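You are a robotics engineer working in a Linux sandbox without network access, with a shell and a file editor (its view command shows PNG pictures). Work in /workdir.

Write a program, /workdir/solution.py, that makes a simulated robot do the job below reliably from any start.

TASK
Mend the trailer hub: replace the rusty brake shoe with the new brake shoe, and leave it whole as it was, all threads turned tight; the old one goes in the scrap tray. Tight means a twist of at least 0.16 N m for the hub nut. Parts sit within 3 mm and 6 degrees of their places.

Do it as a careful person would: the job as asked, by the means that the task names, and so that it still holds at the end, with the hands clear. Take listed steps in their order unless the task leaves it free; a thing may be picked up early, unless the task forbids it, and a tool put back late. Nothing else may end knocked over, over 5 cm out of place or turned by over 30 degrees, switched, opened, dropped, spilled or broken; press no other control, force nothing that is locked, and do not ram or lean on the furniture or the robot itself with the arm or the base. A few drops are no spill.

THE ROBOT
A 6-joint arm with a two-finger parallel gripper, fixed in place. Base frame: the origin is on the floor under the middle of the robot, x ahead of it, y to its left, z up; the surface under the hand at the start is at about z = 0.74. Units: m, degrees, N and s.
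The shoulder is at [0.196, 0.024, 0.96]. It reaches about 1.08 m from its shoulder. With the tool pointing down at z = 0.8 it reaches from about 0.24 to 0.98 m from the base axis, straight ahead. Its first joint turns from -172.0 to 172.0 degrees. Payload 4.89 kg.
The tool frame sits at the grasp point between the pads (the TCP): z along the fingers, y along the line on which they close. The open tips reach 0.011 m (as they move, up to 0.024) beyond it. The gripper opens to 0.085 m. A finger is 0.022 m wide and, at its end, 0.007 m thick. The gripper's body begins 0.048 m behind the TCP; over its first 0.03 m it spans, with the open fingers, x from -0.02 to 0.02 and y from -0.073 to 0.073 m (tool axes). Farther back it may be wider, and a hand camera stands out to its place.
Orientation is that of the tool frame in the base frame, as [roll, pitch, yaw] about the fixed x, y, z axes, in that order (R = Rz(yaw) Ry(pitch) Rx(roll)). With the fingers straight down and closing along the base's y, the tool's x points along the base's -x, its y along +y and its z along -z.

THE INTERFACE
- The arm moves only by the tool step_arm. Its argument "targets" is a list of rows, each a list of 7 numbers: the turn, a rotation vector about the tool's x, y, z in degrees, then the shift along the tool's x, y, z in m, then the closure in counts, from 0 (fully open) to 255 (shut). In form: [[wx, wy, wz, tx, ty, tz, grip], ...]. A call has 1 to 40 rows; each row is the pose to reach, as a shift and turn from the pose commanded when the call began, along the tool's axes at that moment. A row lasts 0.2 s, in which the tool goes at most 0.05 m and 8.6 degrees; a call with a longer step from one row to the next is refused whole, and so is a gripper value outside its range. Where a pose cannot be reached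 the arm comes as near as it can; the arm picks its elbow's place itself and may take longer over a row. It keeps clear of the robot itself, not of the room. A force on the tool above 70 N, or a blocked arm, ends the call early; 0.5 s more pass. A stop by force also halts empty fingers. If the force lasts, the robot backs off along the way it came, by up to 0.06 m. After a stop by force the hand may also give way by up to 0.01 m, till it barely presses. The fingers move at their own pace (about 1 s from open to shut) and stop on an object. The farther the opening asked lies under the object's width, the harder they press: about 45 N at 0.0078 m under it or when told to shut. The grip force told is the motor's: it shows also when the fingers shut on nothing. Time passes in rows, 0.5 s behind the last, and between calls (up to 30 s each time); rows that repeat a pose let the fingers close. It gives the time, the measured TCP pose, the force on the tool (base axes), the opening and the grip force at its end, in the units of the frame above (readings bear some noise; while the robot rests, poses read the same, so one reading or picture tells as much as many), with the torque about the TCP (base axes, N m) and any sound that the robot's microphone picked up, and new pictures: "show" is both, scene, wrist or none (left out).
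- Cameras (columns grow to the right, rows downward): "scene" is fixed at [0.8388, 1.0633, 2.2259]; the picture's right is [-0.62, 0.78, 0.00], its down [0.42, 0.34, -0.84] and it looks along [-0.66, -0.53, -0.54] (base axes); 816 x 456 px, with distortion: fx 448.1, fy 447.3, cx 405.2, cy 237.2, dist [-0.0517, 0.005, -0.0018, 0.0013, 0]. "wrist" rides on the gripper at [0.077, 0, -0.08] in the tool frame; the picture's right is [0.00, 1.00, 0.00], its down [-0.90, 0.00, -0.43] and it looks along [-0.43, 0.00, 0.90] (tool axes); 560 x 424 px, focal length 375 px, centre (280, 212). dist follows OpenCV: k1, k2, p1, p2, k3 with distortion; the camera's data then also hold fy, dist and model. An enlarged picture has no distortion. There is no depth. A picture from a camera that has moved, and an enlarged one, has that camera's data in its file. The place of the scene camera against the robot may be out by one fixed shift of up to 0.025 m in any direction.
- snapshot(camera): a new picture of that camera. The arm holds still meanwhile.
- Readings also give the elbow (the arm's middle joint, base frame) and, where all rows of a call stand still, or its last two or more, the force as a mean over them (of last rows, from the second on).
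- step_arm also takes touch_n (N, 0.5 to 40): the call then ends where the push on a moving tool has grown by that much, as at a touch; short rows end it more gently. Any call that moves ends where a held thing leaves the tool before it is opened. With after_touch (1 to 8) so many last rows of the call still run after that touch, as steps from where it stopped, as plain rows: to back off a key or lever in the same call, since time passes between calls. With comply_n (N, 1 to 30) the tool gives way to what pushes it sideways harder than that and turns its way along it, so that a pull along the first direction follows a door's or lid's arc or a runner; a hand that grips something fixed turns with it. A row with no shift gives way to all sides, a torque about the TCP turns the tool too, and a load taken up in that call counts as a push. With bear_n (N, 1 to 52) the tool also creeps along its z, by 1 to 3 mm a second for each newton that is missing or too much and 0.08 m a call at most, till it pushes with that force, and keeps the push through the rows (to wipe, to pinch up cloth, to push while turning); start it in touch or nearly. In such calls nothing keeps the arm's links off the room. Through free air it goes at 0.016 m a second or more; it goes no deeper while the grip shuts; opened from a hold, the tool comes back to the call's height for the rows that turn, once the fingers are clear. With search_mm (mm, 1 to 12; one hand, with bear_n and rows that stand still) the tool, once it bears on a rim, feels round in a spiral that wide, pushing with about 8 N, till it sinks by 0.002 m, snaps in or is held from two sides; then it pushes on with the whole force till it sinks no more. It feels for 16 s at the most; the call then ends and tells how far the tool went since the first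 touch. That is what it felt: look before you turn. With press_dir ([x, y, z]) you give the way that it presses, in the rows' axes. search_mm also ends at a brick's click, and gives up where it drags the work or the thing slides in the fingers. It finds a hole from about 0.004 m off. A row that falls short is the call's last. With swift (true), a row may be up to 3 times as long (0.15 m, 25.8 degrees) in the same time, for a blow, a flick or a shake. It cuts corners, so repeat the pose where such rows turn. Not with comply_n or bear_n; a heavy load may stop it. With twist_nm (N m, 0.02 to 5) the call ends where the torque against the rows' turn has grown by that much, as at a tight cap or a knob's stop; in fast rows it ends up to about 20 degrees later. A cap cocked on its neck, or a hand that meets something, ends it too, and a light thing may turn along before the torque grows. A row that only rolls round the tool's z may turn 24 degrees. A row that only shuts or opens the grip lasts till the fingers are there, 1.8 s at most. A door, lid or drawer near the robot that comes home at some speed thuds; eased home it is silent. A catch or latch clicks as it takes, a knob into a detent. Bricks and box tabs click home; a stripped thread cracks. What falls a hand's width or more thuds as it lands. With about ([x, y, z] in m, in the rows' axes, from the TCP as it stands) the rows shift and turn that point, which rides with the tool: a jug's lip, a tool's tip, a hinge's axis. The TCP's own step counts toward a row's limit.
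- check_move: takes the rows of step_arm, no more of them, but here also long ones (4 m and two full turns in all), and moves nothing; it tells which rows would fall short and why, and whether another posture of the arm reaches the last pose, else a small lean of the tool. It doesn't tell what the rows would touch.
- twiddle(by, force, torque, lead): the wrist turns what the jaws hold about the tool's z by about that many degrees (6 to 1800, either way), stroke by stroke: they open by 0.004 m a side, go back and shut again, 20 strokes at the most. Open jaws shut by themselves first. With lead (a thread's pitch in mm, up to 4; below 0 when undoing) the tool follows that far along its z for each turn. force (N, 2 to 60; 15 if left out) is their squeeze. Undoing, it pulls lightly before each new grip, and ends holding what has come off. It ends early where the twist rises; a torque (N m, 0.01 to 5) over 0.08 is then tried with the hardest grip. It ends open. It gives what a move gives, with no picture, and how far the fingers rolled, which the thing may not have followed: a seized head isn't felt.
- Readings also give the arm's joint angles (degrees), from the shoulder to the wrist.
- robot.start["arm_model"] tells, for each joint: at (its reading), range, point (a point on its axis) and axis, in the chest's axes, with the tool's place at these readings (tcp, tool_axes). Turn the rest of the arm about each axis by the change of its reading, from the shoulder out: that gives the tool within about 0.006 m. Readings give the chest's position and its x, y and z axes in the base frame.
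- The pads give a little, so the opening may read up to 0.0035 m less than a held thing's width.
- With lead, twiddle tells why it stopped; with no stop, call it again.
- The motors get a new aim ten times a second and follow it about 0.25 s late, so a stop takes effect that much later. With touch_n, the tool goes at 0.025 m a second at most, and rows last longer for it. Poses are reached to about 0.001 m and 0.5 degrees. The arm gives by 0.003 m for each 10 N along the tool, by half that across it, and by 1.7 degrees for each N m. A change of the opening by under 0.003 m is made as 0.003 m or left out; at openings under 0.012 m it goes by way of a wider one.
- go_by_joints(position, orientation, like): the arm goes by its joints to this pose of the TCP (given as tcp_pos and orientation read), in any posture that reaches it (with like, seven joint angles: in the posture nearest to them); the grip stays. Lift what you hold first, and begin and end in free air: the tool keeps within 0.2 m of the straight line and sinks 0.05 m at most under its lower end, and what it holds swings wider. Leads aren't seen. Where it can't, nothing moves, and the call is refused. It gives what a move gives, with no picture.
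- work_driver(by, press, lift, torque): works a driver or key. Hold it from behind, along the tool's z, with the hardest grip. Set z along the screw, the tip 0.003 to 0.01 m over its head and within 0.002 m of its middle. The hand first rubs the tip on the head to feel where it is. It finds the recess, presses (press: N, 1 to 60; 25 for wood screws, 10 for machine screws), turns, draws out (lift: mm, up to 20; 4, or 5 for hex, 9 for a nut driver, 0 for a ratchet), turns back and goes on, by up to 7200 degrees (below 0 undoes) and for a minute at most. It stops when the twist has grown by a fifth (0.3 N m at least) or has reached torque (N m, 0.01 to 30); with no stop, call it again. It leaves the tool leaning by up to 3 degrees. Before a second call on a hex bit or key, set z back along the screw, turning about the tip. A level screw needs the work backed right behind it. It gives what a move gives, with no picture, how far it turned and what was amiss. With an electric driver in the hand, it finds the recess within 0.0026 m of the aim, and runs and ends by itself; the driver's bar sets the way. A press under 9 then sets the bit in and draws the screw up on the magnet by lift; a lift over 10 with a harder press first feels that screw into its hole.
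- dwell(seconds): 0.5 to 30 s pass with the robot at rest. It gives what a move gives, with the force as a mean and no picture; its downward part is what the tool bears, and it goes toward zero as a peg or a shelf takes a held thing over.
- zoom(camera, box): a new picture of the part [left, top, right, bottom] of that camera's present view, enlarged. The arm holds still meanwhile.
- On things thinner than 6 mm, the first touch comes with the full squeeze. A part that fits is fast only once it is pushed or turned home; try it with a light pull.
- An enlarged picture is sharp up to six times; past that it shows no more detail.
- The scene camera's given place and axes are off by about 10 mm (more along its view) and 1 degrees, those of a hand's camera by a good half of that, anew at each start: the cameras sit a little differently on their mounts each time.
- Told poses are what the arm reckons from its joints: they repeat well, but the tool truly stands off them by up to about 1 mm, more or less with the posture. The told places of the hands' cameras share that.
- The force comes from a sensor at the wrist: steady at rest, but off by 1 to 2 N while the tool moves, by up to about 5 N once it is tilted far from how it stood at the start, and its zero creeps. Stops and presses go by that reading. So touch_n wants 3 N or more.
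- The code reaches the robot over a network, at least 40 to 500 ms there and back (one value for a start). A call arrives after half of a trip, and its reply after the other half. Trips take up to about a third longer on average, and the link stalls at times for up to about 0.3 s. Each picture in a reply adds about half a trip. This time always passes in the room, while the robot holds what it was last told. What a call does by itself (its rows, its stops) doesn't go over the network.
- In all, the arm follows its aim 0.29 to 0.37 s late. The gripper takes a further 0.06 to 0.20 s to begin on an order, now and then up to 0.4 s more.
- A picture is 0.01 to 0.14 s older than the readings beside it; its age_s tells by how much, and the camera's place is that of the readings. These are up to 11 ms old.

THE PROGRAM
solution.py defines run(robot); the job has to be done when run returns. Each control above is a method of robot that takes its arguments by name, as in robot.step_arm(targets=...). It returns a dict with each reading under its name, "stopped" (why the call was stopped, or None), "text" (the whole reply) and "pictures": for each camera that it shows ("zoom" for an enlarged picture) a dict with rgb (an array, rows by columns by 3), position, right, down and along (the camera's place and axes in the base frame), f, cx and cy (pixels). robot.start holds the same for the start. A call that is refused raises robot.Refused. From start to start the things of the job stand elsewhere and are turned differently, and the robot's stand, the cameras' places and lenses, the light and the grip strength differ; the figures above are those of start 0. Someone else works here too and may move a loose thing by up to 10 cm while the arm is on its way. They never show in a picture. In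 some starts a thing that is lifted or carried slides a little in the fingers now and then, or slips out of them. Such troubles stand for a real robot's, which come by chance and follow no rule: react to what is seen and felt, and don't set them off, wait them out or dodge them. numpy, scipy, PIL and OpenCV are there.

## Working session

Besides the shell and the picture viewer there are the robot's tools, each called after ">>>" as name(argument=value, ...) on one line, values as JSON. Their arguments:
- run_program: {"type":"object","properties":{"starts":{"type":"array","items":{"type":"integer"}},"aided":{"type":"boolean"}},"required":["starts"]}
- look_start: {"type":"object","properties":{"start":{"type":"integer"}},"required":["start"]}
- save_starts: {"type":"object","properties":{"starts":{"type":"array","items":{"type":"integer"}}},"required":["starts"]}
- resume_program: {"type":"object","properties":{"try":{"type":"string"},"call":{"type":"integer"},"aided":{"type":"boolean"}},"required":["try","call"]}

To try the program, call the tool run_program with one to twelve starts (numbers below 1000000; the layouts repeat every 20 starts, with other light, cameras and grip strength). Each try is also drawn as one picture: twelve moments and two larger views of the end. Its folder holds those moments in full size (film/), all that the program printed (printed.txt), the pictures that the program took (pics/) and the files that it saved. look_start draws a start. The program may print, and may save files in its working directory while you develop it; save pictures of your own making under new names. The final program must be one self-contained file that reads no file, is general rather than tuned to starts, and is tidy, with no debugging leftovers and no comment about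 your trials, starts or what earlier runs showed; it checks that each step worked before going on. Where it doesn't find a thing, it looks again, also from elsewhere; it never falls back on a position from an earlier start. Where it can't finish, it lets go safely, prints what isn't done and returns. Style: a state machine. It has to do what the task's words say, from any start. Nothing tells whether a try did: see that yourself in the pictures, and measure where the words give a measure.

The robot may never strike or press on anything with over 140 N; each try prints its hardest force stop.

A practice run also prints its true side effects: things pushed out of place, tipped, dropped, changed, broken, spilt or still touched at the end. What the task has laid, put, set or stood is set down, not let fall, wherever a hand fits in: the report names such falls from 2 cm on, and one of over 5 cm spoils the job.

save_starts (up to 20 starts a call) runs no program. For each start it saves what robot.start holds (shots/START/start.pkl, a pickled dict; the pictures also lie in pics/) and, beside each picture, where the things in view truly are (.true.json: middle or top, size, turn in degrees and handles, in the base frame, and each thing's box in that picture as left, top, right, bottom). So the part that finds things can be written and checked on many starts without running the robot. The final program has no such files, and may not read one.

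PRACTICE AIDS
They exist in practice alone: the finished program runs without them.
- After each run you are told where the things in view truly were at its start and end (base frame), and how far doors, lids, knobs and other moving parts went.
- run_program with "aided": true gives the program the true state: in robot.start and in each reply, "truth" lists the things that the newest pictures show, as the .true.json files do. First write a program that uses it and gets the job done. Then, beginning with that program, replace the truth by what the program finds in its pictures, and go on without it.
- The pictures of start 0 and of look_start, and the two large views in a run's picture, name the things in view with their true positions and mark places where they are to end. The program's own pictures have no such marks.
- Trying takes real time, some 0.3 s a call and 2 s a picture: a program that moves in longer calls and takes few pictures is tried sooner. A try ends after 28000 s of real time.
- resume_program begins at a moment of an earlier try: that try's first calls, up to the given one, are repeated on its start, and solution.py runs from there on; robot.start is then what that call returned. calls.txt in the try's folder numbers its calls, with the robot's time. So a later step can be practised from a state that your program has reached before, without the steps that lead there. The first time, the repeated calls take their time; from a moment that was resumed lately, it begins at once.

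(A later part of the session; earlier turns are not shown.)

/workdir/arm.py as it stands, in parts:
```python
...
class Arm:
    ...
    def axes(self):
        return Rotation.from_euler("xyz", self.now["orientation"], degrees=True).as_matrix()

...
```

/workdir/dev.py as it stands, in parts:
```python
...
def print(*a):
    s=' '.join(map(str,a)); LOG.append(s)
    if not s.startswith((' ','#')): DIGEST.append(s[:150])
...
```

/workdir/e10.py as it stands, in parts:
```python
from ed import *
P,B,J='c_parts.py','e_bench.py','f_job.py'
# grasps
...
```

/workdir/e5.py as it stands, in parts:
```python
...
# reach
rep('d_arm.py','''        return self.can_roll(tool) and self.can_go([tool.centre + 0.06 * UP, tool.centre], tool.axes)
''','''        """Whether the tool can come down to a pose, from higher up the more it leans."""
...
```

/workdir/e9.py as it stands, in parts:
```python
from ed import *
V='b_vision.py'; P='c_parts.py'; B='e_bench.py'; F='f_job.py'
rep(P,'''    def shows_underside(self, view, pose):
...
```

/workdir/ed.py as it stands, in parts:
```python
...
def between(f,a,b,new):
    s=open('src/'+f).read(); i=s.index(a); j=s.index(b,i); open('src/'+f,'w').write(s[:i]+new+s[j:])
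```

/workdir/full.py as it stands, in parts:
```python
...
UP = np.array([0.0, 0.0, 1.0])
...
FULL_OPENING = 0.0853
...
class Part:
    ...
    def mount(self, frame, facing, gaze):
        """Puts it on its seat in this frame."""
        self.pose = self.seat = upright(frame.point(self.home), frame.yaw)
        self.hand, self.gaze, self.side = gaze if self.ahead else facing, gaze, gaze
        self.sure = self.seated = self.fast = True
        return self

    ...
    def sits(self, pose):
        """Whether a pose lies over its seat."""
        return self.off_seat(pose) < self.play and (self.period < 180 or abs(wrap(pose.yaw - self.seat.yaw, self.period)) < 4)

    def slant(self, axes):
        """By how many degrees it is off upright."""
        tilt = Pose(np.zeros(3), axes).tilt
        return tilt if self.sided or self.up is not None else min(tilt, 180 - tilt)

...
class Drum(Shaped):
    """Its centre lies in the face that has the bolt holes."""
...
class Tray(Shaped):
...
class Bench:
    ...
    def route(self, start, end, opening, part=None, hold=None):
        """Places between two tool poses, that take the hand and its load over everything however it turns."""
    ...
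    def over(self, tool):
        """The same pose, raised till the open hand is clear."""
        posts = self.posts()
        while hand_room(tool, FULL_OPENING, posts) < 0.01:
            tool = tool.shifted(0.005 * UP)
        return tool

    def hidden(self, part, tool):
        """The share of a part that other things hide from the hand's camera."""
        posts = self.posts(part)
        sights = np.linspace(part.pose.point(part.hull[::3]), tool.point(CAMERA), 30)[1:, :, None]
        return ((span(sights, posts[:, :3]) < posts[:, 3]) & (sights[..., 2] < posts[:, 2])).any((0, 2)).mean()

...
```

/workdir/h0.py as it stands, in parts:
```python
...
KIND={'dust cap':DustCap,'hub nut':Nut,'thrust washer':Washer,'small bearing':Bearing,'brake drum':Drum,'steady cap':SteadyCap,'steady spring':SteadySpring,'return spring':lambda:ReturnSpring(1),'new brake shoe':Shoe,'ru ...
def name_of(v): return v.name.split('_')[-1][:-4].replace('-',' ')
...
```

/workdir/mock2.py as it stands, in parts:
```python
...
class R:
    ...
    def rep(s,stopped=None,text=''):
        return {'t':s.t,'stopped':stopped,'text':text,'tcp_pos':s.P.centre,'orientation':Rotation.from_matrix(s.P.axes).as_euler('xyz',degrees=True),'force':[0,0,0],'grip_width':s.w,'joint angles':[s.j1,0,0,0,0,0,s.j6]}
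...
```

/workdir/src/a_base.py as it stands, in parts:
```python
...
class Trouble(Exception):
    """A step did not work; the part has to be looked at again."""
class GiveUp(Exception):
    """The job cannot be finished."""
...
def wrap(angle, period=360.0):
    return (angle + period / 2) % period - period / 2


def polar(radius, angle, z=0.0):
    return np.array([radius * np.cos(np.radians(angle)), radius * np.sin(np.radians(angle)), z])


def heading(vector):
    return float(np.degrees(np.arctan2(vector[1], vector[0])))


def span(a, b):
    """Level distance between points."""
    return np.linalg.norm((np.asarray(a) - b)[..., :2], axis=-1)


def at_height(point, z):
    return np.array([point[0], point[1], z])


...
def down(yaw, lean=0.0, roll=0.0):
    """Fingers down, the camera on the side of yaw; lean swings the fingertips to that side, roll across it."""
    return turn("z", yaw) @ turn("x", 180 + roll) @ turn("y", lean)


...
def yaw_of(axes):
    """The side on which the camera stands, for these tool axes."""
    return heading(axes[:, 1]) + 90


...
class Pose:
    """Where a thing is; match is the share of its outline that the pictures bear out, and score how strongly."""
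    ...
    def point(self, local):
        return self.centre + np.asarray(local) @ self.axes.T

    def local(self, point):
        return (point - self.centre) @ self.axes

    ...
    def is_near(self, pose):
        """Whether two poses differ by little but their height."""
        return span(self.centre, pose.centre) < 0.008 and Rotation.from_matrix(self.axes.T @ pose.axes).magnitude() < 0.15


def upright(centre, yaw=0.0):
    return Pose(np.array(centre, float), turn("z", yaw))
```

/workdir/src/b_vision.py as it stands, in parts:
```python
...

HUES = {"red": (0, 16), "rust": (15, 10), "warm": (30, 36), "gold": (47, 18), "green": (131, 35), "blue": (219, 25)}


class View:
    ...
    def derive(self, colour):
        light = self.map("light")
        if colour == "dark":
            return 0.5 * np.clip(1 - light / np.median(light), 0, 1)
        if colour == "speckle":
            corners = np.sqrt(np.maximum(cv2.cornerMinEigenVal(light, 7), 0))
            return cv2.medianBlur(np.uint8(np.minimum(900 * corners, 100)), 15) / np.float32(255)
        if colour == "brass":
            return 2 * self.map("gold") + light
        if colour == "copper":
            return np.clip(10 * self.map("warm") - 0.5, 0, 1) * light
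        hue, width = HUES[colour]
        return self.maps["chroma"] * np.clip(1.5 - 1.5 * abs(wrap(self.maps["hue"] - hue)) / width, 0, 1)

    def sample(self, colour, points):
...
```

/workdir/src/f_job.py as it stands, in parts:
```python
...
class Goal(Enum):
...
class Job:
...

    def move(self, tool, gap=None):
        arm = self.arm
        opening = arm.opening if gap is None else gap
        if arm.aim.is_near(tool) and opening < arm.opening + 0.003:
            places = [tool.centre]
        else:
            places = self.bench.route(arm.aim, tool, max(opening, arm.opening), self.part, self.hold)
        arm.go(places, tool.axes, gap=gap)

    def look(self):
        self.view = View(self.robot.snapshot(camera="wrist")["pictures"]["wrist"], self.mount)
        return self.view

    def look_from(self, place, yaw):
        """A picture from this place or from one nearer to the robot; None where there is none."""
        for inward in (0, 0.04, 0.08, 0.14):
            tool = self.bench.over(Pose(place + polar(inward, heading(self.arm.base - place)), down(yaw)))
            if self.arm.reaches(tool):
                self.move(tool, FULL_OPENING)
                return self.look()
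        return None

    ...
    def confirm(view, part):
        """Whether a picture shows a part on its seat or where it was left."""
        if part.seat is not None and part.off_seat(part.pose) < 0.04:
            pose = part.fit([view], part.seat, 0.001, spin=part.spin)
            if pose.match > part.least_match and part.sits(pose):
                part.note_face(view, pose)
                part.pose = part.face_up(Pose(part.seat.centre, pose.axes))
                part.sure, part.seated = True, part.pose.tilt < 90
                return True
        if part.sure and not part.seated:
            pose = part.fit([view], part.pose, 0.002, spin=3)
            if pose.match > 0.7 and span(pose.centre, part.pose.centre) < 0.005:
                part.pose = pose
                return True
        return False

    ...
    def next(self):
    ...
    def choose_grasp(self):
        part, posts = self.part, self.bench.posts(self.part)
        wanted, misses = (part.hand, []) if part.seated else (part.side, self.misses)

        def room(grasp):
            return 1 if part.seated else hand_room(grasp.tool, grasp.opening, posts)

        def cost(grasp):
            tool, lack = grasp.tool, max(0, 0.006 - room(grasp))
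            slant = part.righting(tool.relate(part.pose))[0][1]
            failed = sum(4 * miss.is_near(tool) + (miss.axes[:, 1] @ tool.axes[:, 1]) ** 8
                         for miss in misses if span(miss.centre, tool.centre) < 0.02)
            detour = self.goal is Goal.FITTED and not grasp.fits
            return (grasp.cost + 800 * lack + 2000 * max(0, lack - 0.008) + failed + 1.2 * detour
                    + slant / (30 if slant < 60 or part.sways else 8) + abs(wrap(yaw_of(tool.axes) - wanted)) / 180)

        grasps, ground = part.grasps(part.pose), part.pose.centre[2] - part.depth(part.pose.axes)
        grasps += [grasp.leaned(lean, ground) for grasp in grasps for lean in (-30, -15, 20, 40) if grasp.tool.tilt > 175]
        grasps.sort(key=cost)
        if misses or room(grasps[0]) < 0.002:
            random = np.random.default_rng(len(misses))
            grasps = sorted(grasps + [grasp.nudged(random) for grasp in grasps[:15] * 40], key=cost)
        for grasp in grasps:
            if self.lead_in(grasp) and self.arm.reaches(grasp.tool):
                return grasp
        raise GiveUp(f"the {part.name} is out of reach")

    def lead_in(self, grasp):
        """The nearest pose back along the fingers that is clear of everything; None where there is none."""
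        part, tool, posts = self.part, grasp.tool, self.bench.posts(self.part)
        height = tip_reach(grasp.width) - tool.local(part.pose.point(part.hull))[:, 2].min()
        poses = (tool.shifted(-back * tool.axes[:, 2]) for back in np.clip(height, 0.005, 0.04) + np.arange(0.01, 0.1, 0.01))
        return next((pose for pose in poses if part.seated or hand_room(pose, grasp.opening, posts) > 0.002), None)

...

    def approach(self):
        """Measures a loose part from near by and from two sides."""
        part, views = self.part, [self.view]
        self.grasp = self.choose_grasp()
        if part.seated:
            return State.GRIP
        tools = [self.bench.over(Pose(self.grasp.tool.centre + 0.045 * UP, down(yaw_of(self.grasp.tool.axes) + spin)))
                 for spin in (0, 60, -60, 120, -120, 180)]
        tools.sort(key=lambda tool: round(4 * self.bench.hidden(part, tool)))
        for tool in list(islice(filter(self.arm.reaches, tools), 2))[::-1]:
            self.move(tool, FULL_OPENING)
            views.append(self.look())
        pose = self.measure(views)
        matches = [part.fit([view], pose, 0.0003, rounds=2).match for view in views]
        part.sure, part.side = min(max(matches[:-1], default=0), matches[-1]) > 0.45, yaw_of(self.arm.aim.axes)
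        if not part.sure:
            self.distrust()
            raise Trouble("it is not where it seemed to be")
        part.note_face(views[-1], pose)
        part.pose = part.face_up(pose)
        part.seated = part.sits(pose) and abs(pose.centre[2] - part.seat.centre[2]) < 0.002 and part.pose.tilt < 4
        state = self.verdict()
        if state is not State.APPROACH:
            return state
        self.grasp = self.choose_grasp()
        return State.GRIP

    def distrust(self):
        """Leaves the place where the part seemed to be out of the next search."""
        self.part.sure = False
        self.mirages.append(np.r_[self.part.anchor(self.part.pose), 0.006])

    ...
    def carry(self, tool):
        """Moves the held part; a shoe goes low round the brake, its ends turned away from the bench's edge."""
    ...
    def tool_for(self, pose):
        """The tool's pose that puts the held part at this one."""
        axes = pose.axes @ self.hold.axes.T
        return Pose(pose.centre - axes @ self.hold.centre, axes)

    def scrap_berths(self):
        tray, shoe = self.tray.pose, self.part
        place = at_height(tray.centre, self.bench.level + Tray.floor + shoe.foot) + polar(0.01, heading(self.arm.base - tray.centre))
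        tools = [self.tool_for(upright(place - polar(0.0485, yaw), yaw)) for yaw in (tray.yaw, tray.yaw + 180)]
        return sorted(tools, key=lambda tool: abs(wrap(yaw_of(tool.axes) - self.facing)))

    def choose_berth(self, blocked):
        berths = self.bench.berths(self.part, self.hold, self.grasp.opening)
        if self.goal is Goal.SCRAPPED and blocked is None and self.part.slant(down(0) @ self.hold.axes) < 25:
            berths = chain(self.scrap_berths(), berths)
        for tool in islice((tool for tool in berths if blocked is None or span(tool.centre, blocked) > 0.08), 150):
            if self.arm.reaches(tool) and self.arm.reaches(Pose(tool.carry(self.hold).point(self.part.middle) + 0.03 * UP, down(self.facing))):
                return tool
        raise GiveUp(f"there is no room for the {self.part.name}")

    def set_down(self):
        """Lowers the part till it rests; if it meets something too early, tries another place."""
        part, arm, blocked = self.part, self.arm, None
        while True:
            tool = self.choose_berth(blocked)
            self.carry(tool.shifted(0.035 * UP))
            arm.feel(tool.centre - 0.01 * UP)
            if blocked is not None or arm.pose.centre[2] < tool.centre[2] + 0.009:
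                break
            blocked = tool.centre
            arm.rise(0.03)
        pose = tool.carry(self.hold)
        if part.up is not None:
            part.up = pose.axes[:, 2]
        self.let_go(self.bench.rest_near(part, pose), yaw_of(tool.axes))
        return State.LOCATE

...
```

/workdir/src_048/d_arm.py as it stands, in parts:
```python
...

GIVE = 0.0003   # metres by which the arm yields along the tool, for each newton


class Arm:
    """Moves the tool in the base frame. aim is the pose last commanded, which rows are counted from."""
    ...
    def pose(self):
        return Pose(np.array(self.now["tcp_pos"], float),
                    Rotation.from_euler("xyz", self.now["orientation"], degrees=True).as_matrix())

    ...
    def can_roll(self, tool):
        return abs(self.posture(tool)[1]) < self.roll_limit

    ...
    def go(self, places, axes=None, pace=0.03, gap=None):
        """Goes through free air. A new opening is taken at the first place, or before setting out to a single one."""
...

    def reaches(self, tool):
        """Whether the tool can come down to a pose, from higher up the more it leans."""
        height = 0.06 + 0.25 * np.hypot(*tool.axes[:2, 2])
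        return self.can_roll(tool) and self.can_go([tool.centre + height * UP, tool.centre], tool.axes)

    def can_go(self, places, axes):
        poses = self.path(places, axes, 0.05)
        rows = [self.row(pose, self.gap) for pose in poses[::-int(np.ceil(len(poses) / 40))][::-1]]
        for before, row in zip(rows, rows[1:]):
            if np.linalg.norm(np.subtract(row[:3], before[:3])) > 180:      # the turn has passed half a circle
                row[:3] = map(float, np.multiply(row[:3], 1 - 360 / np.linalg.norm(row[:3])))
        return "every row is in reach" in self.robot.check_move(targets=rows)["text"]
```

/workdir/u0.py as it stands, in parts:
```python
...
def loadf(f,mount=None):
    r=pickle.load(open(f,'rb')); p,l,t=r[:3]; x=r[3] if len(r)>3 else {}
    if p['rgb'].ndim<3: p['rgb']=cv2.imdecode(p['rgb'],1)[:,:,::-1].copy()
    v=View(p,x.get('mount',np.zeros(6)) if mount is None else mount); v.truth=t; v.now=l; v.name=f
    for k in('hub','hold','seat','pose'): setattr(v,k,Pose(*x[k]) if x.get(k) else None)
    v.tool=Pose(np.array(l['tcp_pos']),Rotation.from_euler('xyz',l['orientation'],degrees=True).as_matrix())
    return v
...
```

```bash
cd /workdir && cp -r src src_051 && cat > e53.py <<'EOF'
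from ed import *
rep('b_vision.py','''HUES = {"red": (0, 16), "rust": (15, 10), "warm": (30, 36), "gold": (47, 18), "green": (131, 35), "blue": (219, 25)}
''','''# The hues at which a colour begins, is full, fades and ends.
HUES = {"red": (-16, -5, 5, 16), "rust": (5, 12, 18, 25), "warm": (-6, 18, 60, 80), "gold": (29, 41, 72, 90),
        "green": (96, 119, 143, 166), "blue": (194, 211, 227, 244)}
''')
rep('b_vision.py','''        hue, width = HUES[colour]
        return self.maps["chroma"] * np.clip(1.5 - 1.5 * abs(wrap(self.maps["hue"] - hue)) / width, 0, 1)
''','''        return self.maps["chroma"] * np.interp(self.maps["hue"], HUES[colour], (0, 1, 1, 0), period=360).astype("f4")
''')
rep('f_job.py','if pose.match > part.least_match and part.sits(pose):','if pose.match > (0.45 if part.fast else part.least_match) and part.sits(pose):')
rep('d_arm.py','''GIVE = 0.0003   # metres by which the arm yields along the tool, for each newton


''','')
rep('d_arm.py','''    def reaches(self, tool):
        """Whether the tool can come down to a pose, from higher up the more it leans."""
        height = 0.06 + 0.25 * np.hypot(*tool.axes[:2, 2])
        return self.can_roll(tool) and self.can_go([tool.centre + height * UP, tool.centre], tool.axes)
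''','''    def reaches(self, tool, way=()):
        """Whether the tool can go along a way and come down to a pose, from higher up the more it leans."""
        height = 0.06 + 0.25 * np.hypot(*tool.axes[:2, 2])
        return self.can_roll(tool) and self.can_go([*way, tool.centre + height * UP, tool.centre], tool.axes)
''')
between('f_job.py','    def move(self, tool, gap=None):','    def look(self):','''    def way_to(self, tool, gap=None):
        arm = self.arm
        opening = arm.opening if gap is None else gap
        if arm.aim.is_near(tool) and opening < arm.opening + 0.003:
            return [tool.centre]
        return self.bench.route(arm.aim, tool, max(opening, arm.opening), self.part, self.hold)

    def can_move(self, tool, gap=FULL_OPENING):
        return self.arm.reaches(tool, self.way_to(tool, gap)[:-1])

    def move(self, tool, gap=None):
        self.arm.go(self.way_to(tool, gap), tool.axes, gap=gap)

    def inward(self, place, distance):
        """A place this much nearer to the robot."""
        return place + polar(distance, heading(self.arm.base - place))

''')
rep('f_job.py','''        for inward in (0, 0.04, 0.08, 0.14):
            tool = self.bench.over(Pose(place + polar(inward, heading(self.arm.base - place)), down(yaw)))
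            if self.arm.reaches(tool):
''','''        for distance in (0, 0.04, 0.08, 0.14):
            tool = self.bench.over(Pose(self.inward(place, distance), down(yaw)))
            if self.can_move(tool):
''')
rep('f_job.py','''        for grasp in grasps:
            if self.lead_in(grasp) and self.arm.reaches(grasp.tool):
                return grasp
        raise GiveUp(f"the {part.name} is out of reach")
''','''        for grasp in islice(filter(self.lead_in, grasps), 150):
            if self.can_move(grasp.tool, grasp.opening):
                return grasp
        self.distrust()
        raise Trouble("it seems to lie out of reach")
''')
rep('f_job.py','''        tools = [self.bench.over(Pose(self.grasp.tool.centre + 0.045 * UP, down(yaw_of(self.grasp.tool.axes) + spin)))
                 for spin in (0, 60, -60, 120, -120, 180)]
        tools.sort(key=lambda tool: round(4 * self.bench.hidden(part, tool)))
        for tool in list(islice(filter(self.arm.reaches, tools), 2))[::-1]:
''','''        for tool in list(islice(filter(self.can_move, self.close_ups(self.grasp.tool)), 2))[::-1]:
''')
rep('f_job.py','''    def approach(self):
''','''    def close_ups(self, tool):
        """Poses over a grasp to look at the part from, those with the freest sight first."""
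        for distance in (0, 0.04, 0.07):
            place = self.inward(tool.centre, distance) + 0.045 * UP
            tools = [self.bench.over(Pose(place, down(yaw_of(tool.axes) + spin))) for spin in (0, 60, -60, 120, -120, 180)]
            yield from sorted(tools, key=lambda pose: round(4 * self.bench.hidden(self.part, pose)))

    def approach(self):
''')
between('f_job.py','    def scrap_berths(self):','    def set_down(self):','''    def scrap_berths(self):
        """Tool poses that lay the shoe along the tray: near its middle, then in its nearest corner."""
        tray, shoe = self.tray.pose, self.part
        towards = tray.local(self.inward(tray.centre, 1))
        for shift in (0.01 * towards, np.sign(towards) * [0.016, 0.011, 0]):
            place = at_height(tray.point(shift), self.bench.level + Tray.floor + shoe.foot)
            tools = [self.tool_for(upright(place - polar(shoe.middle[0], yaw), yaw)) for yaw in (tray.yaw, tray.yaw + 180)]
            yield from sorted(tools, key=lambda tool: abs(wrap(yaw_of(tool.axes) - self.facing)))

    def choose_berth(self, blocked):
        """Where to set the held part down: in the tray if it is scrap, else where it can be taken up again."""
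        part = self.part
        berths = (tool for tool in self.bench.berths(part, self.hold, self.grasp.opening)
                  if blocked is None or span(tool.centre, blocked) > 0.08)
        berths = (tool for tool in islice(berths, 150)
                  if self.arm.reaches(Pose(tool.carry(self.hold).point(part.middle) + 0.03 * UP, down(self.facing))))
        if self.goal is Goal.SCRAPPED and blocked is None and part.slant(down(0) @ self.hold.axes) < 25:
            berths = chain(self.scrap_berths(), berths)
        tool = next(filter(self.arm.reaches, berths), None)
        if tool is None:
            raise GiveUp(f"there is no room for the {part.name}")
        return tool

''')
EOF
python e53.py && ./mk.sh && OMP_NUM_THREADS=1 python mock2.py; cat u0.py; cat h8.py; ls runs | awk -F_ '{print $1}' | uniq -c | tail -30 | tr '\n' ' '
```

```text
The hub has its new shoe and is whole again; the rusty shoe is in the scrap tray.
END t 738.1244313725554 calls 477
import pickle,glob,time,json
exec(''.join(open(f).read() for f in sorted(glob.glob('src/*.py'))))
def loadf(f,mount=None):
    r=pickle.load(open(f,'rb')); p,l,t=r[:3]; x=r[3] if len(r)>3 else {}
    if p['rgb'].ndim<3: p['rgb']=cv2.imdecode(p['rgb'],1)[:,:,::-1].copy()
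    v=View(p,x.get('mount',np.zeros(6)) if mount is None else mount); v.truth=t; v.now=l; v.name=f
    for k in('hub','hold','seat','pose'): setattr(v,k,Pose(*x[k]) if x.get(k) else None)
    v.tool=Pose(np.array(l['tcp_pos']),Rotation.from_euler('xyz',l['orientation'],degrees=True).as_matrix())
    return v
def load(d,pat,mount=None): return [loadf(f,mount) for f in sorted(glob.glob(f'runs/{d}/v*{pat}.pkl'))]
def tru(v,name,near=None):
    near=v.now['tcp_pos'] if near is None else near
    o=[o for o in v.truth if o['name']==name]
    return min(o,key=lambda o:np.linalg.norm(np.array(o['centre'])-near)) if o else None
def pic(v,sc=1):
    im=cv2.resize(v.picture['rgb'][:,:,::-1],None,fx=sc,fy=sc,interpolation=cv2.INTER_CUBIC)
    if hasattr(v,'name'): cv2.putText(im,v.name[5:-4].replace('_start',' '),(4,16),0,.55,(0,255,255),1,16)
    return im
def draw(v,o,p,sc=1,im=None):
    if im is None: im=pic(v,sc)
    ray=p.local(v.position)-o[:,:3]
    a,b=(ray*o[:,6:9]).sum(1)>0,(ray*o[:,9:12]).sum(1)>0; live=np.where(o[:,12]>0,a^b,a&b)
    for q in (v.project(p.point(o[live,:3]))+.5)*sc-.5: cv2.circle(im,(int(q[0]*16),int(q[1]*16)),20,(0,255,0),-1,16,4)
    return im
def sheet(ims,cols,name='m.png',sc=1):
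    ims=[cv2.resize(i,None,fx=sc,fy=sc,interpolation=cv2.INTER_AREA) for i in ims]
    while len(ims)%cols: ims.append(ims[0]*0)
    cv2.imwrite(name,np.vstack([np.hstack(ims[i:i+cols]) for i in range(0,len(ims),cols)]))
def mm(v,d=0): return '('+' '.join(f'{x*1000:.{d}f}' for x in v)+')'
import sys
from h0 import *
for f in sorted(f for pat in sys.argv[1:] for f in glob.glob(pat)):
    v=loadf(f); name=name_of(v); p,b,me=setup(v,name); t=time.process_time()
    R=b.search(v,p,[])
    print(f[5:-4][:24],me and me['tilt'],*[f"{mm(v.hub.local(r.centre))} t{r.tilt:.0f} {r.match:.2f}/{r.score:.2f}" for r in R[:2]],'%.1fs'%(time.process_time()-t))
      1 020       1 021       1 022       1 023       1 024       1 025       1 026       1 027       1 028       2 029       1 030       1 031       6 032      12 035       1 036       4 037       1 038       1 039       1 040       4 041       1 042       1 043       1 044       6 045       5 046       1 047       5 048       2 050      12 051       1 052 
```

```bash
cd /workdir && cat > h10.py <<'EOF'
import sys
from h0 import *
from multiprocessing import Pool
NEW=dict(HUES); OLD={**HUES,'gold':(29,41,53,65),'warm':(-6,18,42,66)}
def one(f):
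    out=[]
    for H in (OLD,NEW):
        HUES.update(H); v=loadf(f); p=KIND[name_of(v)]()
        if v.pose is None: return None
        r=p.fit([v],v.pose,0.002,spin=20 if 'nut' in f else 3); out.append((r.match,r.score,r.centre))
    return f,out
F=[f for n in('hub-nut','thrust-washer','steady-spring') for r in sys.argv[1:] for f in sorted(glob.glob(f'runs/{r}/v*LOCATE_{n}.pkl'))]
with Pool(2) as P: R=[r for r in P.map(one,F) if r]
for n in('hub-nut','thrust-washer','steady-spring'):
    rs=[r for r in R if n in r[0]]; A=np.array([[o[0][0],o[1][0],o[0][1],o[1][1],np.linalg.norm(o[0][2]-o[1][2])*1000] for f,o in rs]); print(n,len(rs),A.mean(0).round(2))
    for (f,o),a in zip(rs,A):
        if min(a[:2])<.85 or a[4]>.4: print('   ',f[5:24],a.round(2))
EOF
OMP_NUM_THREADS=1 python h10.py '051*' '032*' '052*'; OMP_NUM_THREADS=1 timeout 500 python h2.py bad fresh '04[0-8]*:hub-nut' '04[0-8]*:steady-spring' '04[0-8]*:washer' | cut -c1-170
```

```text
hub-nut 55 [0.96 0.98 0.79 0.83 0.09]
    051_start302/v080_L [0.15 0.13 0.11 0.07 2.84]
    051_start303/v013_L [0.65 0.95 0.31 0.62 0.52]
    051_start303/v014_L [0.62 0.95 0.25 0.56 0.4 ]
thrust-washer 71 [0.9  0.9  0.55 0.55 0.04]
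    051_start300/v015_L [0.71 0.71 0.31 0.31 0.  ]
    051_start300/v076_L [0.7 0.7 0.3 0.3 0. ]
    051_start301/v016_L [0.7  0.7  0.33 0.33 0.12]
    051_start301/v078_L [0.71 0.71 0.31 0.32 0.18]
    051_start302/v015_L [0.71 0.71 0.33 0.33 0.  ]
    051_start302/v076_L [0.68 0.68 0.33 0.33 0.  ]
    051_start304/v015_L [0.71 0.71 0.31 0.32 0.04]
    051_start304/v076_L [0.73 0.73 0.35 0.35 0.  ]
    051_start305/v015_L [0.7  0.7  0.32 0.32 0.  ]
    051_start305/v076_L [0.68 0.68 0.31 0.31 0.  ]
    051_start306/v015_L [0.71 0.73 0.36 0.36 0.07]
    051_start306/v076_L [0.75 0.75 0.34 0.34 0.04]
    051_start307/v015_L [0.73 0.73 0.33 0.33 0.02]
    051_start307/v076_L [0.68 0.68 0.3  0.3  0.04]
    051_start308/v015_L [0.71 0.71 0.33 0.33 0.  ]
    051_start309/v015_L [0.66 0.73 0.31 0.33 0.38]
    051_start309/v079_L [0.7  0.71 0.29 0.3  0.18]
    051_start310/v016_L [0.77 0.77 0.37 0.37 0.02]
    051_start310/v076_L [0.75 0.75 0.34 0.34 0.03]
    051_start311/v015_L [0.75 0.77 0.37 0.39 0.03]
    051_start311/v079_L [0.71 0.71 0.35 0.35 0.  ]
    032_start116/v014_L [0.77 0.77 0.37 0.37 0.02]
    032_start116/v083_L [0.75 0.75 0.32 0.32 0.  ]
    032_start117/v014_L [0.75 0.75 0.37 0.38 0.03]
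    032_start117/v078_L [0.7  0.7  0.33 0.33 0.  ]
steady-spring 53 [0.92 0.93 0.45 0.46 0.09]
    051_start300/v054_L [0.83 0.83 0.37 0.37 0.  ]
    051_start302/v025_L [0.83 0.83 0.41 0.41 0.01]
    051_start306/v025_L [0.83 0.83 0.41 0.41 0.  ]
    051_start309/v026_L [0.93 1.   0.42 0.51 0.63]
    051_start309/v053_L [0.   0.   0.   0.   0.02]
    032_start117/v026_L [0.97 1.   0.47 0.54 0.9 ]
    032_start117/v045_L [0.93 1.   0.43 0.52 0.57]
    032_start117/v047_L [1.   1.   0.48 0.51 0.69]
hub nut 19 / 23 5.7s
    044 101/v051_LOCATE_hub-nut                    tt 90 11.1s (6 -263 15)->(-0.6 -207.3 53.6) t90 0.36/0.15 [0.6  0.23 0.31]
    044 101/v074_LOCATE_hub-nut                    tt 90  9.9s (39 139 3)->(-0.4 0.0 2.7) t86 0.70/0.44 [0.54 0.58 0.98]
    runs/044_start101/v090_LOCATE_hub-nut.pkl not found
    048 161/v015_LOCATE_hub-nut                    tt 90 13.9s (-2 -9 1)->(-2.3 -8.8 1.5) t90 0.57/0.23 [0.94 0.62 0.23]
steady spring 17 / 17 3.0s
thrust washer 20 / 22 0.9s
    048 164/v186_LOCATE_thrust-washer              tt  0  3.0s (-32 -55 2)->(-31.4 -55.6 0.5) t0 0.67/0.46 [1. 1. 0.]
    runs/048_start164/v204_LOCATE_thrust-washer.pkl not found
```

```bash
cd /workdir && awk '/^#22/,/^#24/' runs/051_start306/log.txt | cut -c1-200; for r in 300 301 302 304 305 307 309 310 311; do awk '/^#22/,/^#23/' runs/051_start$r/log.txt | grep '  in ' | tr '\n' ' '; echo; done
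```

```text
#22 fit the brake drum t=683 call=378
  LOCATE v62 1.00/0.56d0.2t0 (-259 -40 50) tilt 0 no truth
  GRIP w=0.066 yaw 90 lean 0 cost 0.0 fits True short 0
      in (0.2 0.4 66.4) [-0.2 -0.5 -0.3]
      in (0.5 0.2 64.0) [-0.4 -0.3  0.3]
      in (-0.1 -0.1 5.8) [ 0.2 -0.5  1.7]
      in (-0.0 -0.1 5.8) [-0.6  0.1  6.9]
      in (-0.4 0.4 5.8) [-0.5 -0.2  1.5]
      in (-0.6 0.5 5.8) [ 1.8 -1.4  6.4]
      in (-0.0 0.4 4.9) [-1.2 -0.3  0.1]
      in (-0.5 0.5 4.4) [-1.  -0.3  4.1]
      in (0.4 0.4 4.2) [-0.5 -1.6  1.3]
      in (0.7 0.5 4.1) [-2.3 -1.9  5.3]
  INSERT v65 0.66/0.34d0.6t0 (1 1 143)
  LOCATE v66 1.00/0.57d0.8t0 seated no truth
#23 fit the small bearing t=742 call=413
  LOCATE v67 1.00/0.47d0.1t0 (-160 137 7) tilt 0 no truth
  GRIP w=0.0467 yaw 90 lean 0 cost 0.0 fits True short 0
      in (0.2 0.1 3.6) [ 0.  -0.3  1.3]
  INSERT v70 1.00/0.34d0.7t0 (0 0 176)
      [438] step_arm [] stopped in row 3: the held thing left the tool; the commanded pose is  F [-0.1, -0.1, -0.3] w 0.0291 at (-0 0 152)
  PRESS fast True
  LOCATE v71 0.77/0.28d0.6t0 seated no truth
#24 fit the thrust washer t=790 call=442
      in (-0.7 -0.3 -0.0) [-0.7  0.1  0.3] 
      in (0.6 -0.6 -0.1) [-0.2  0.3  0.5] 
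      in (0.1 0.0 -0.2) [ 0.  -0.6  1.9] 
      in (-0.1 -0.9 -0.0) [-0.7  1.1  2.5] 
      in (0.3 -0.2 -1.3) [-0.5  0.   0.7] 
      in (-0.0 0.7 -0.3) [-0.4 -0.4  1.6] 
      in (0.5 -0.3 -0.0) [ 1.  -0.6  1.7] 
      in (0.0 -0.2 -0.3) [-0.1  0.4  1.5] 
      in (-0.7 0.5 -0.2) [-0.2 -0.2  0.9] 
```

>>> run_program(starts=[303,308,312,313,314,315,316,317,318,319,323,328], aided=false)

```text
start 303: the program ran to its end; ended at 836 s after 513 calls; force stops 0; side effects: none; picture: runs/053_start303/film.png
truly, at the start (base frame, m): brake shoe middle [0.794, -0.168, 0.761], turned -135.0 degrees; brake drum middle [0.736, -0.353, 0.815], turned -135.0 degrees; dust cap middle [0.736, -0.353, 0.87], turned -135.0 degrees; shoe scrap top [0.919, -0.063, 0.749], turned -135.0 degrees; stub axle stand middle [0.736, -0.353, 0.816], turned -135.0 degrees; brake pan middle [0.721, -0.339, 0.746], turned -135.0 degrees
truly, at the end (base frame, m): brake drum middle [0.736, -0.353, 0.815], turned -136.0 degrees; dust cap middle [0.736, -0.353, 0.87], turned -136.0 degrees; rusty brake shoe middle [0.91, -0.062, 0.765], turned -135.0 degrees; shoe scrap top [0.919, -0.063, 0.749], turned -135.0 degrees; stub axle stand middle [0.736, -0.353, 0.816], turned -135.0 degrees; brake pan middle [0.721, -0.339, 0.746], turned -135.0 degrees; brake leaflet middle [1.001, -0.507, 0.873], turned -138.0 degrees; scrap tray middle [0.919, -0.063, 0.76], turned -135.0 degrees
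fit the small bearing: it is not where it seemed to be
The hub has its new shoe and is whole again; the rusty shoe is in the scrap tray.
END t 835.5 calls 513

start 308: the program ran to its end; ended at 825 s after 520 calls; force stops 0; side effects: none; picture: runs/053_start308/film.png
truly, at the start (base frame, m): brake shoe middle [0.881, -0.068, 0.761], turned -121.0 degrees; brake drum middle [0.806, -0.283, 0.815], turned -135.0 degrees; dust cap middle [0.806, -0.283, 0.87], turned -135.0 degrees; shoe scrap top [0.99, 0.007, 0.749], turned -135.0 degrees
truly, at the end (base frame, m): brake drum middle [0.806, -0.283, 0.815], turned -135.0 degrees; dust cap middle [0.806, -0.283, 0.87], turned -135.0 degrees; rusty brake shoe middle [0.983, 0.005, 0.765], turned -135.0 degrees; shoe scrap top [0.99, 0.007, 0.749], turned -135.0 degrees; stub axle stand middle [0.806, -0.283, 0.816], turned -135.0 degrees; brake pan middle [0.792, -0.268, 0.746], turned -135.0 degrees; brake leaflet middle [1.041, -0.507, 0.873], turned -143.0 degrees; scrap tray middle [0.99, 0.007, 0.76], turned -135.0 degrees
fit the dust cap: the fingers have not closed on it
The hub has its new shoe and is whole again; the rusty shoe is in the scrap tray.
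END t 824.6 calls 520

start 312: the program ran to its end; ended at 790 s after 507 calls; force stops 0; side effects: none; picture: runs/053_start312/film.png
truly, at the start (base frame, m): brake shoe middle [0.723, -0.097, 0.761], turned -135.0 degrees; brake drum middle [0.665, -0.283, 0.815], turned -135.0 degrees; dust cap middle [0.665, -0.283, 0.87], turned -135.0 degrees; shoe scrap top [0.849, 0.007, 0.749], turned -135.0 degrees; stub axle stand middle [0.665, -0.283, 0.816], turned -135.0 degrees; brake pan middle [0.651, -0.268, 0.746], turned -135.0 degrees
truly, at the end (base frame, m): brake drum middle [0.665, -0.282, 0.815], turned -135.0 degrees; dust cap middle [0.665, -0.282, 0.87], turned -135.0 degrees; rusty brake shoe middle [0.84, 0.007, 0.765], turned -135.0 degrees; shoe scrap top [0.849, 0.007, 0.749], turned -135.0 degrees; stub axle stand middle [0.665, -0.283, 0.816], turned -135.0 degrees; brake pan middle [0.651, -0.268, 0.746], turned -135.0 degrees; brake leaflet middle [0.899, -0.439, 0.873], turned -139.0 degrees; scrap tray middle [0.849, 0.007, 0.76], turned -135.0 degrees
The hub has its new shoe and is whole again; the rusty shoe is in the scrap tray.
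END t 790.2 calls 507

start 313: the program ran to its end; ended at 922 s after 517 calls; force stops 0; side effects: none; picture: runs/053_start313/film.png
truly, at the start (base frame, m): brake shoe middle [0.793, -0.239, 0.761], turned -135.0 degrees; brake drum middle [0.735, -0.424, 0.815], turned -135.0 degrees; dust cap middle [0.735, -0.424, 0.87], turned -135.0 degrees; shoe scrap top [0.919, -0.134, 0.749], turned -135.0 degrees
truly, at the end (base frame, m): brake drum middle [0.736, -0.424, 0.815], turned -135.0 degrees; dust cap middle [0.736, -0.424, 0.87], turned -135.0 degrees; rusty brake shoe middle [0.911, -0.133, 0.765], turned -135.0 degrees; shoe scrap top [0.919, -0.134, 0.749], turned -135.0 degrees; stub axle stand middle [0.735, -0.424, 0.816], turned -135.0 degrees; brake pan middle [0.721, -0.41, 0.746], turned -135.0 degrees; brake leaflet middle [1.026, -0.626, 0.873], turned -134.0 degrees; scrap tray middle [0.919, -0.134, 0.76], turned -135.0 degrees
The hub has its new shoe and is whole again; the rusty shoe is in the scrap tray.
END t 921.4 calls 517

start 314: the program ran to its end; ended at 862 s after 511 calls; force stops 0; side effects: none; picture: runs/053_start314/film.png
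truly, at the start (base frame, m): brake shoe middle [0.796, -0.277, 0.761], turned -135.0 degrees; brake drum middle [0.665, -0.424, 0.815], turned -135.0 degrees; dust cap middle [0.665, -0.424, 0.87], turned -135.0 degrees; shoe scrap top [0.849, -0.134, 0.749], turned -135.0 degrees
truly, at the end (base frame, m): brake drum middle [0.665, -0.424, 0.815], turned -135.0 degrees; dust cap middle [0.665, -0.424, 0.87], turned -135.0 degrees; rusty brake shoe middle [0.841, -0.133, 0.765], turned -134.0 degrees; shoe scrap top [0.849, -0.134, 0.749], turned -135.0 degrees; stub axle stand middle [0.665, -0.424, 0.816], turned -135.0 degrees; brake pan middle [0.651, -0.41, 0.746], turned -135.0 degrees; brake leaflet middle [0.907, -0.639, 0.873], turned -129.0 degrees; scrap tray middle [0.849, -0.134, 0.76], turned -135.0 degrees
The hub has its new shoe and is whole again; the rusty shoe is in the scrap tray.
END t 862.2 calls 511

start 315: the program ran to its end; ended at 1046 s after 506 calls; force stops 0; side effects: none; picture: runs/053_start315/film.png
truly, at the start (base frame, m): brake shoe middle [0.864, -0.168, 0.761], turned -135.0 degrees; brake drum middle [0.806, -0.353, 0.815], turned -135.0 degrees; dust cap middle [0.806, -0.353, 0.87], turned -135.0 degrees; shoe scrap top [0.99, -0.063, 0.749], turned -135.0 degrees
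truly, at the end (base frame, m): brake drum middle [0.806, -0.354, 0.815], turned -135.0 degrees; dust cap middle [0.806, -0.354, 0.87], turned -135.0 degrees; rusty brake shoe middle [0.984, -0.065, 0.765], turned -135.0 degrees; shoe scrap top [0.99, -0.063, 0.749], turned -135.0 degrees; stub axle stand middle [0.806, -0.353, 0.816], turned -135.0 degrees; brake pan middle [0.792, -0.339, 0.746], turned -135.0 degrees; brake leaflet middle [1.029, -0.542, 0.873], turned -142.0 degrees; scrap tray middle [0.99, -0.063, 0.76], turned -135.0 degrees
The hub has its new shoe and is whole again; the rusty shoe is in the scrap tray.
END t 1045.8 calls 506

start 316: the program ran to its end; ended at 895 s after 510 calls; force stops 0; side effects: none; picture: runs/053_start316/film.png
truly, at the start (base frame, m): brake shoe middle [0.618, 0.339, 0.761], turned -82.0 degrees; brake drum middle [0.62, 0.17, 0.815], turned -90.0 degrees; dust cap middle [0.62, 0.17, 0.87], turned -90.0 degrees; shoe scrap top [0.545, 0.505, 0.749], turned -90.0 degrees; stub axle stand middle [0.62, 0.17, 0.816], turned -90.0 degrees; scrap tray middle [0.545, 0.505, 0.76], turned -90.0 degrees; brake pan middle [0.6, 0.17, 0.746], turned -90.0 degrees
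truly, at the end (base frame, m): brake drum middle [0.62, 0.17, 0.815], turned -94.0 degrees; dust cap middle [0.62, 0.17, 0.87], turned -92.0 degrees; rusty brake shoe middle [0.539, 0.499, 0.765], turned -89.0 degrees; shoe scrap top [0.545, 0.505, 0.749], turned -90.0 degrees; stub axle stand middle [0.62, 0.17, 0.816], turned -90.0 degrees; brake pan middle [0.6, 0.17, 0.746], turned -90.0 degrees; brake leaflet middle [0.897, 0.107, 0.873], turned -86.0 degrees; scrap tray middle [0.545, 0.505, 0.76], turned -90.0 degrees
The hub has its new shoe and is whole again; the rusty shoe is in the scrap tray.
END t 895.0 calls 510

start 317: the program ran to its end; ended at 996 s after 517 calls; force stops 0; side effects: none; picture: runs/053_start317/film.png
truly, at the start (base frame, m): brake shoe middle [0.413, -0.703, 0.761], turned 13.0 degrees; brake drum middle [0.22, -0.77, 0.815], turned -180.0 degrees; dust cap middle [0.22, -0.77, 0.87], turned -180.0 degrees; shoe scrap top [0.555, -0.695, 0.749], turned 180.0 degrees
truly, at the end (base frame, m): brake drum middle [0.22, -0.77, 0.815], turned 180.0 degrees; dust cap middle [0.22, -0.77, 0.87], turned -180.0 degrees; rusty brake shoe middle [0.55, -0.688, 0.765], turned 180.0 degrees; shoe scrap top [0.555, -0.695, 0.749], turned -180.0 degrees; stub axle stand middle [0.22, -0.77, 0.816], turned -180.0 degrees; brake pan middle [0.22, -0.75, 0.746], turned -180.0 degrees; brake leaflet middle [0.351, -1.065, 0.873], turned -178.0 degrees; scrap tray middle [0.555, -0.695, 0.76], turned -180.0 degrees
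The hub has its new shoe and is whole again; the rusty shoe is in the scrap tray.
END t 995.5 calls 517

start 318: the program ran to its end; ended at 874 s after 563 calls; force stops 0; side effects: none; picture: runs/053_start318/film.png
truly, at the start (base frame, m): brake shoe middle [0.838, -0.197, 0.761], turned -92.0 degrees; brake drum middle [0.735, -0.354, 0.815], turned -135.0 degrees; dust cap middle [0.735, -0.354, 0.87], turned -135.0 degrees; shoe scrap top [0.919, -0.064, 0.749], turned -135.0 degrees
truly, at the end (base frame, m): brake drum middle [0.735, -0.353, 0.815], turned -135.0 degrees; dust cap middle [0.735, -0.353, 0.87], turned -135.0 degrees; rusty brake shoe middle [0.91, -0.063, 0.765], turned -135.0 degrees; shoe scrap top [0.919, -0.064, 0.749], turned -135.0 degrees; stub axle stand middle [0.735, -0.354, 0.816], turned -135.0 degrees; brake pan middle [0.721, -0.339, 0.746], turned -135.0 degrees; brake leaflet middle [0.916, -0.593, 0.873], turned -132.0 degrees; scrap tray middle [0.919, -0.064, 0.76], turned -135.0 degrees
fit the steady cap: it has slid in the fingers
The hub has its new shoe and is whole again; the rusty shoe is in the scrap tray.
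END t 874.2 calls 563

start 319: the program ran to its end; ended at 816 s after 504 calls; force stops 0; side effects: none; picture: runs/053_start319/film.png
truly, at the start (base frame, m): brake shoe middle [0.794, -0.168, 0.761], turned -135.0 degrees; brake drum middle [0.736, -0.353, 0.815], turned -135.0 degrees; dust cap middle [0.736, -0.353, 0.87], turned -135.0 degrees; shoe scrap top [0.919, -0.063, 0.749], turned -135.0 degrees
truly, at the end (base frame, m): brake drum middle [0.736, -0.354, 0.815], turned -135.0 degrees; dust cap middle [0.736, -0.354, 0.87], turned -135.0 degrees; rusty brake shoe middle [0.912, -0.064, 0.765], turned -135.0 degrees; shoe scrap top [0.919, -0.063, 0.749], turned -135.0 degrees; stub axle stand middle [0.736, -0.353, 0.816], turned -135.0 degrees; brake pan middle [0.721, -0.339, 0.746], turned -135.0 degrees; brake leaflet middle [0.901, -0.579, 0.873], turned -138.0 degrees; scrap tray middle [0.919, -0.063, 0.76], turned -135.0 degrees
The hub has its new shoe and is whole again; the rusty shoe is in the scrap tray.
END t 815.5 calls 504

start 323: the program ran to its end; ended at 978 s after 533 calls; force stops 0; side effects: none; picture: runs/053_start323/film.png
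truly, at the start (base frame, m): brake shoe middle [0.794, -0.168, 0.761], turned -135.0 degrees; brake drum middle [0.736, -0.353, 0.815], turned -135.0 degrees; dust cap middle [0.736, -0.353, 0.87], turned -135.0 degrees; shoe scrap top [0.919, -0.063, 0.749], turned -135.0 degrees
truly, at the end (base frame, m): brake drum middle [0.736, -0.353, 0.815], turned -135.0 degrees; dust cap middle [0.736, -0.353, 0.87], turned -135.0 degrees; rusty brake shoe middle [0.91, -0.063, 0.765], turned -135.0 degrees; shoe scrap top [0.919, -0.063, 0.749], turned -135.0 degrees; stub axle stand middle [0.736, -0.353, 0.816], turned -135.0 degrees; brake pan middle [0.721, -0.339, 0.746], turned -135.0 degrees; brake leaflet middle [1.001, -0.507, 0.873], turned -138.0 degrees; scrap tray middle [0.919, -0.063, 0.76], turned -135.0 degrees
fit the brake drum: it has left the fingers
The hub has its new shoe and is whole again; the rusty shoe is in the scrap tray.
END t 977.5 calls 533

start 328: the program ran to its end; ended at 779 s after 503 calls; force stops 0; side effects: none; picture: runs/053_start328/film.png
truly, at the start (base frame, m): brake shoe middle [0.881, -0.068, 0.761], turned -121.0 degrees; brake drum middle [0.806, -0.283, 0.815], turned -135.0 degrees; dust cap middle [0.806, -0.283, 0.87], turned -135.0 degrees; shoe scrap top [0.99, 0.007, 0.749], turned -135.0 degrees; stub axle stand middle [0.806, -0.283, 0.816], turned -135.0 degrees; brake pan middle [0.792, -0.268, 0.746], turned -135.0 degrees
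truly, at the end (base frame, m): brake drum middle [0.806, -0.283, 0.815], turned -135.0 degrees; dust cap middle [0.806, -0.283, 0.87], turned -135.0 degrees; rusty brake shoe middle [0.983, 0.005, 0.765], turned -134.0 degrees; shoe scrap top [0.99, 0.008, 0.749], turned -135.0 degrees; stub axle stand middle [0.806, -0.282, 0.816], turned -135.0 degrees; brake pan middle [0.792, -0.268, 0.746], turned -135.0 degrees; brake leaflet middle [1.041, -0.507, 0.873], turned -143.0 degrees; scrap tray middle [0.99, 0.008, 0.76], turned -135.0 degrees
The hub has its new shoe and is whole again; the rusty shoe is in the scrap tray.
END t 778.7 calls 503
```

```bash
cd /workdir; python lg.py '053*'; ls runs/053_start316 | grep -v -e '^v0' -e '^ck'; cat > h11.py <<'EOF'
import sys
from h0 import *
for run in sys.argv[1:]:
  out=[]
  for f in sorted(glob.glob(f'runs/{run}/v*.pkl')):
    if not any(n in f for n in('dust-cap','hub-nut','washer','bearing','drum')): continue
    v=loadf(f)
    if span(v.tool.centre,v.hub.centre)>.03 or 'INSERT' in f: continue
    d=Drum().mount(v.hub,0,0); r=d.fit([v],d.seat,.001,spin=3)
    out.append(f"{f.split('/')[-1][1:4]}{name_of(v).split()[-1]}:{wrap(r.yaw-v.hub.yaw):.1f}")
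  print(run,*out)
EOF
OMP_NUM_THREADS=1 python h11.py 053_start316 053_start303 053_start323 053_start312
```

```text
== 053_start303 END t 835.5 calls 513
 #23 fit the small bearing 55s g1 i1 mirage
== 053_start308 END t 824.6 calls 520
 #26 fit the dust cap 59s g2 i1 noclose
== 053_start312 END t 790.2 calls 507
== 053_start313 END t 921.4 calls 517
 #23 fit the small bearing 47s g1 i5 
== 053_start314 END t 862.2 calls 511
== 053_start315 END t 1045.8 calls 506
== 053_start316 END t 895.0 calls 510
== 053_start317 END t 995.5 calls 517
== 053_start318 END t 874.2 calls 563
 #15 fit the new brake shoe 83s g2 i1 out of reach
 #19 fit the steady cap 56s g2 i1 it has slid in the fingers
== 053_start319 END t 815.5 calls 504
== 053_start323 END t 977.5 calls 533
 #22 fit the brake drum 62s g2 i1 left
== 053_start328 END t 778.7 calls 503
calls.txt
film
film.png
log.txt
pics
printed.txt
solution.py
053_start316 011cap:-0.1 013nut:0.0 015washer:0.0 017bearing:0.1 019drum:0.0 065drum:-4.3 070bearing:-4.3 075washer:-4.2 080nut:-4.2 085cap:-4.3
053_start303 011cap:-0.1 013nut:0.0 015washer:0.0 017bearing:0.1 019drum:0.0 066drum:-0.7 074bearing:-0.7 079washer:-0.7 084nut:-0.6 089cap:-0.7
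053_start323 012cap:-0.2 014nut:0.0 016washer:0.0 018bearing:0.0 020drum:0.0 070drum:-0.1 075bearing:-0.2 080washer:-0.1 085nut:-0.2 090cap:-0.2
053_start312 011cap:-0.0 013nut:-0.0 015washer:0.0 017bearing:0.0 019drum:-0.1 066drum:0.4 071bearing:0.3 076washer:0.3 081nut:0.3 086cap:0.3
```

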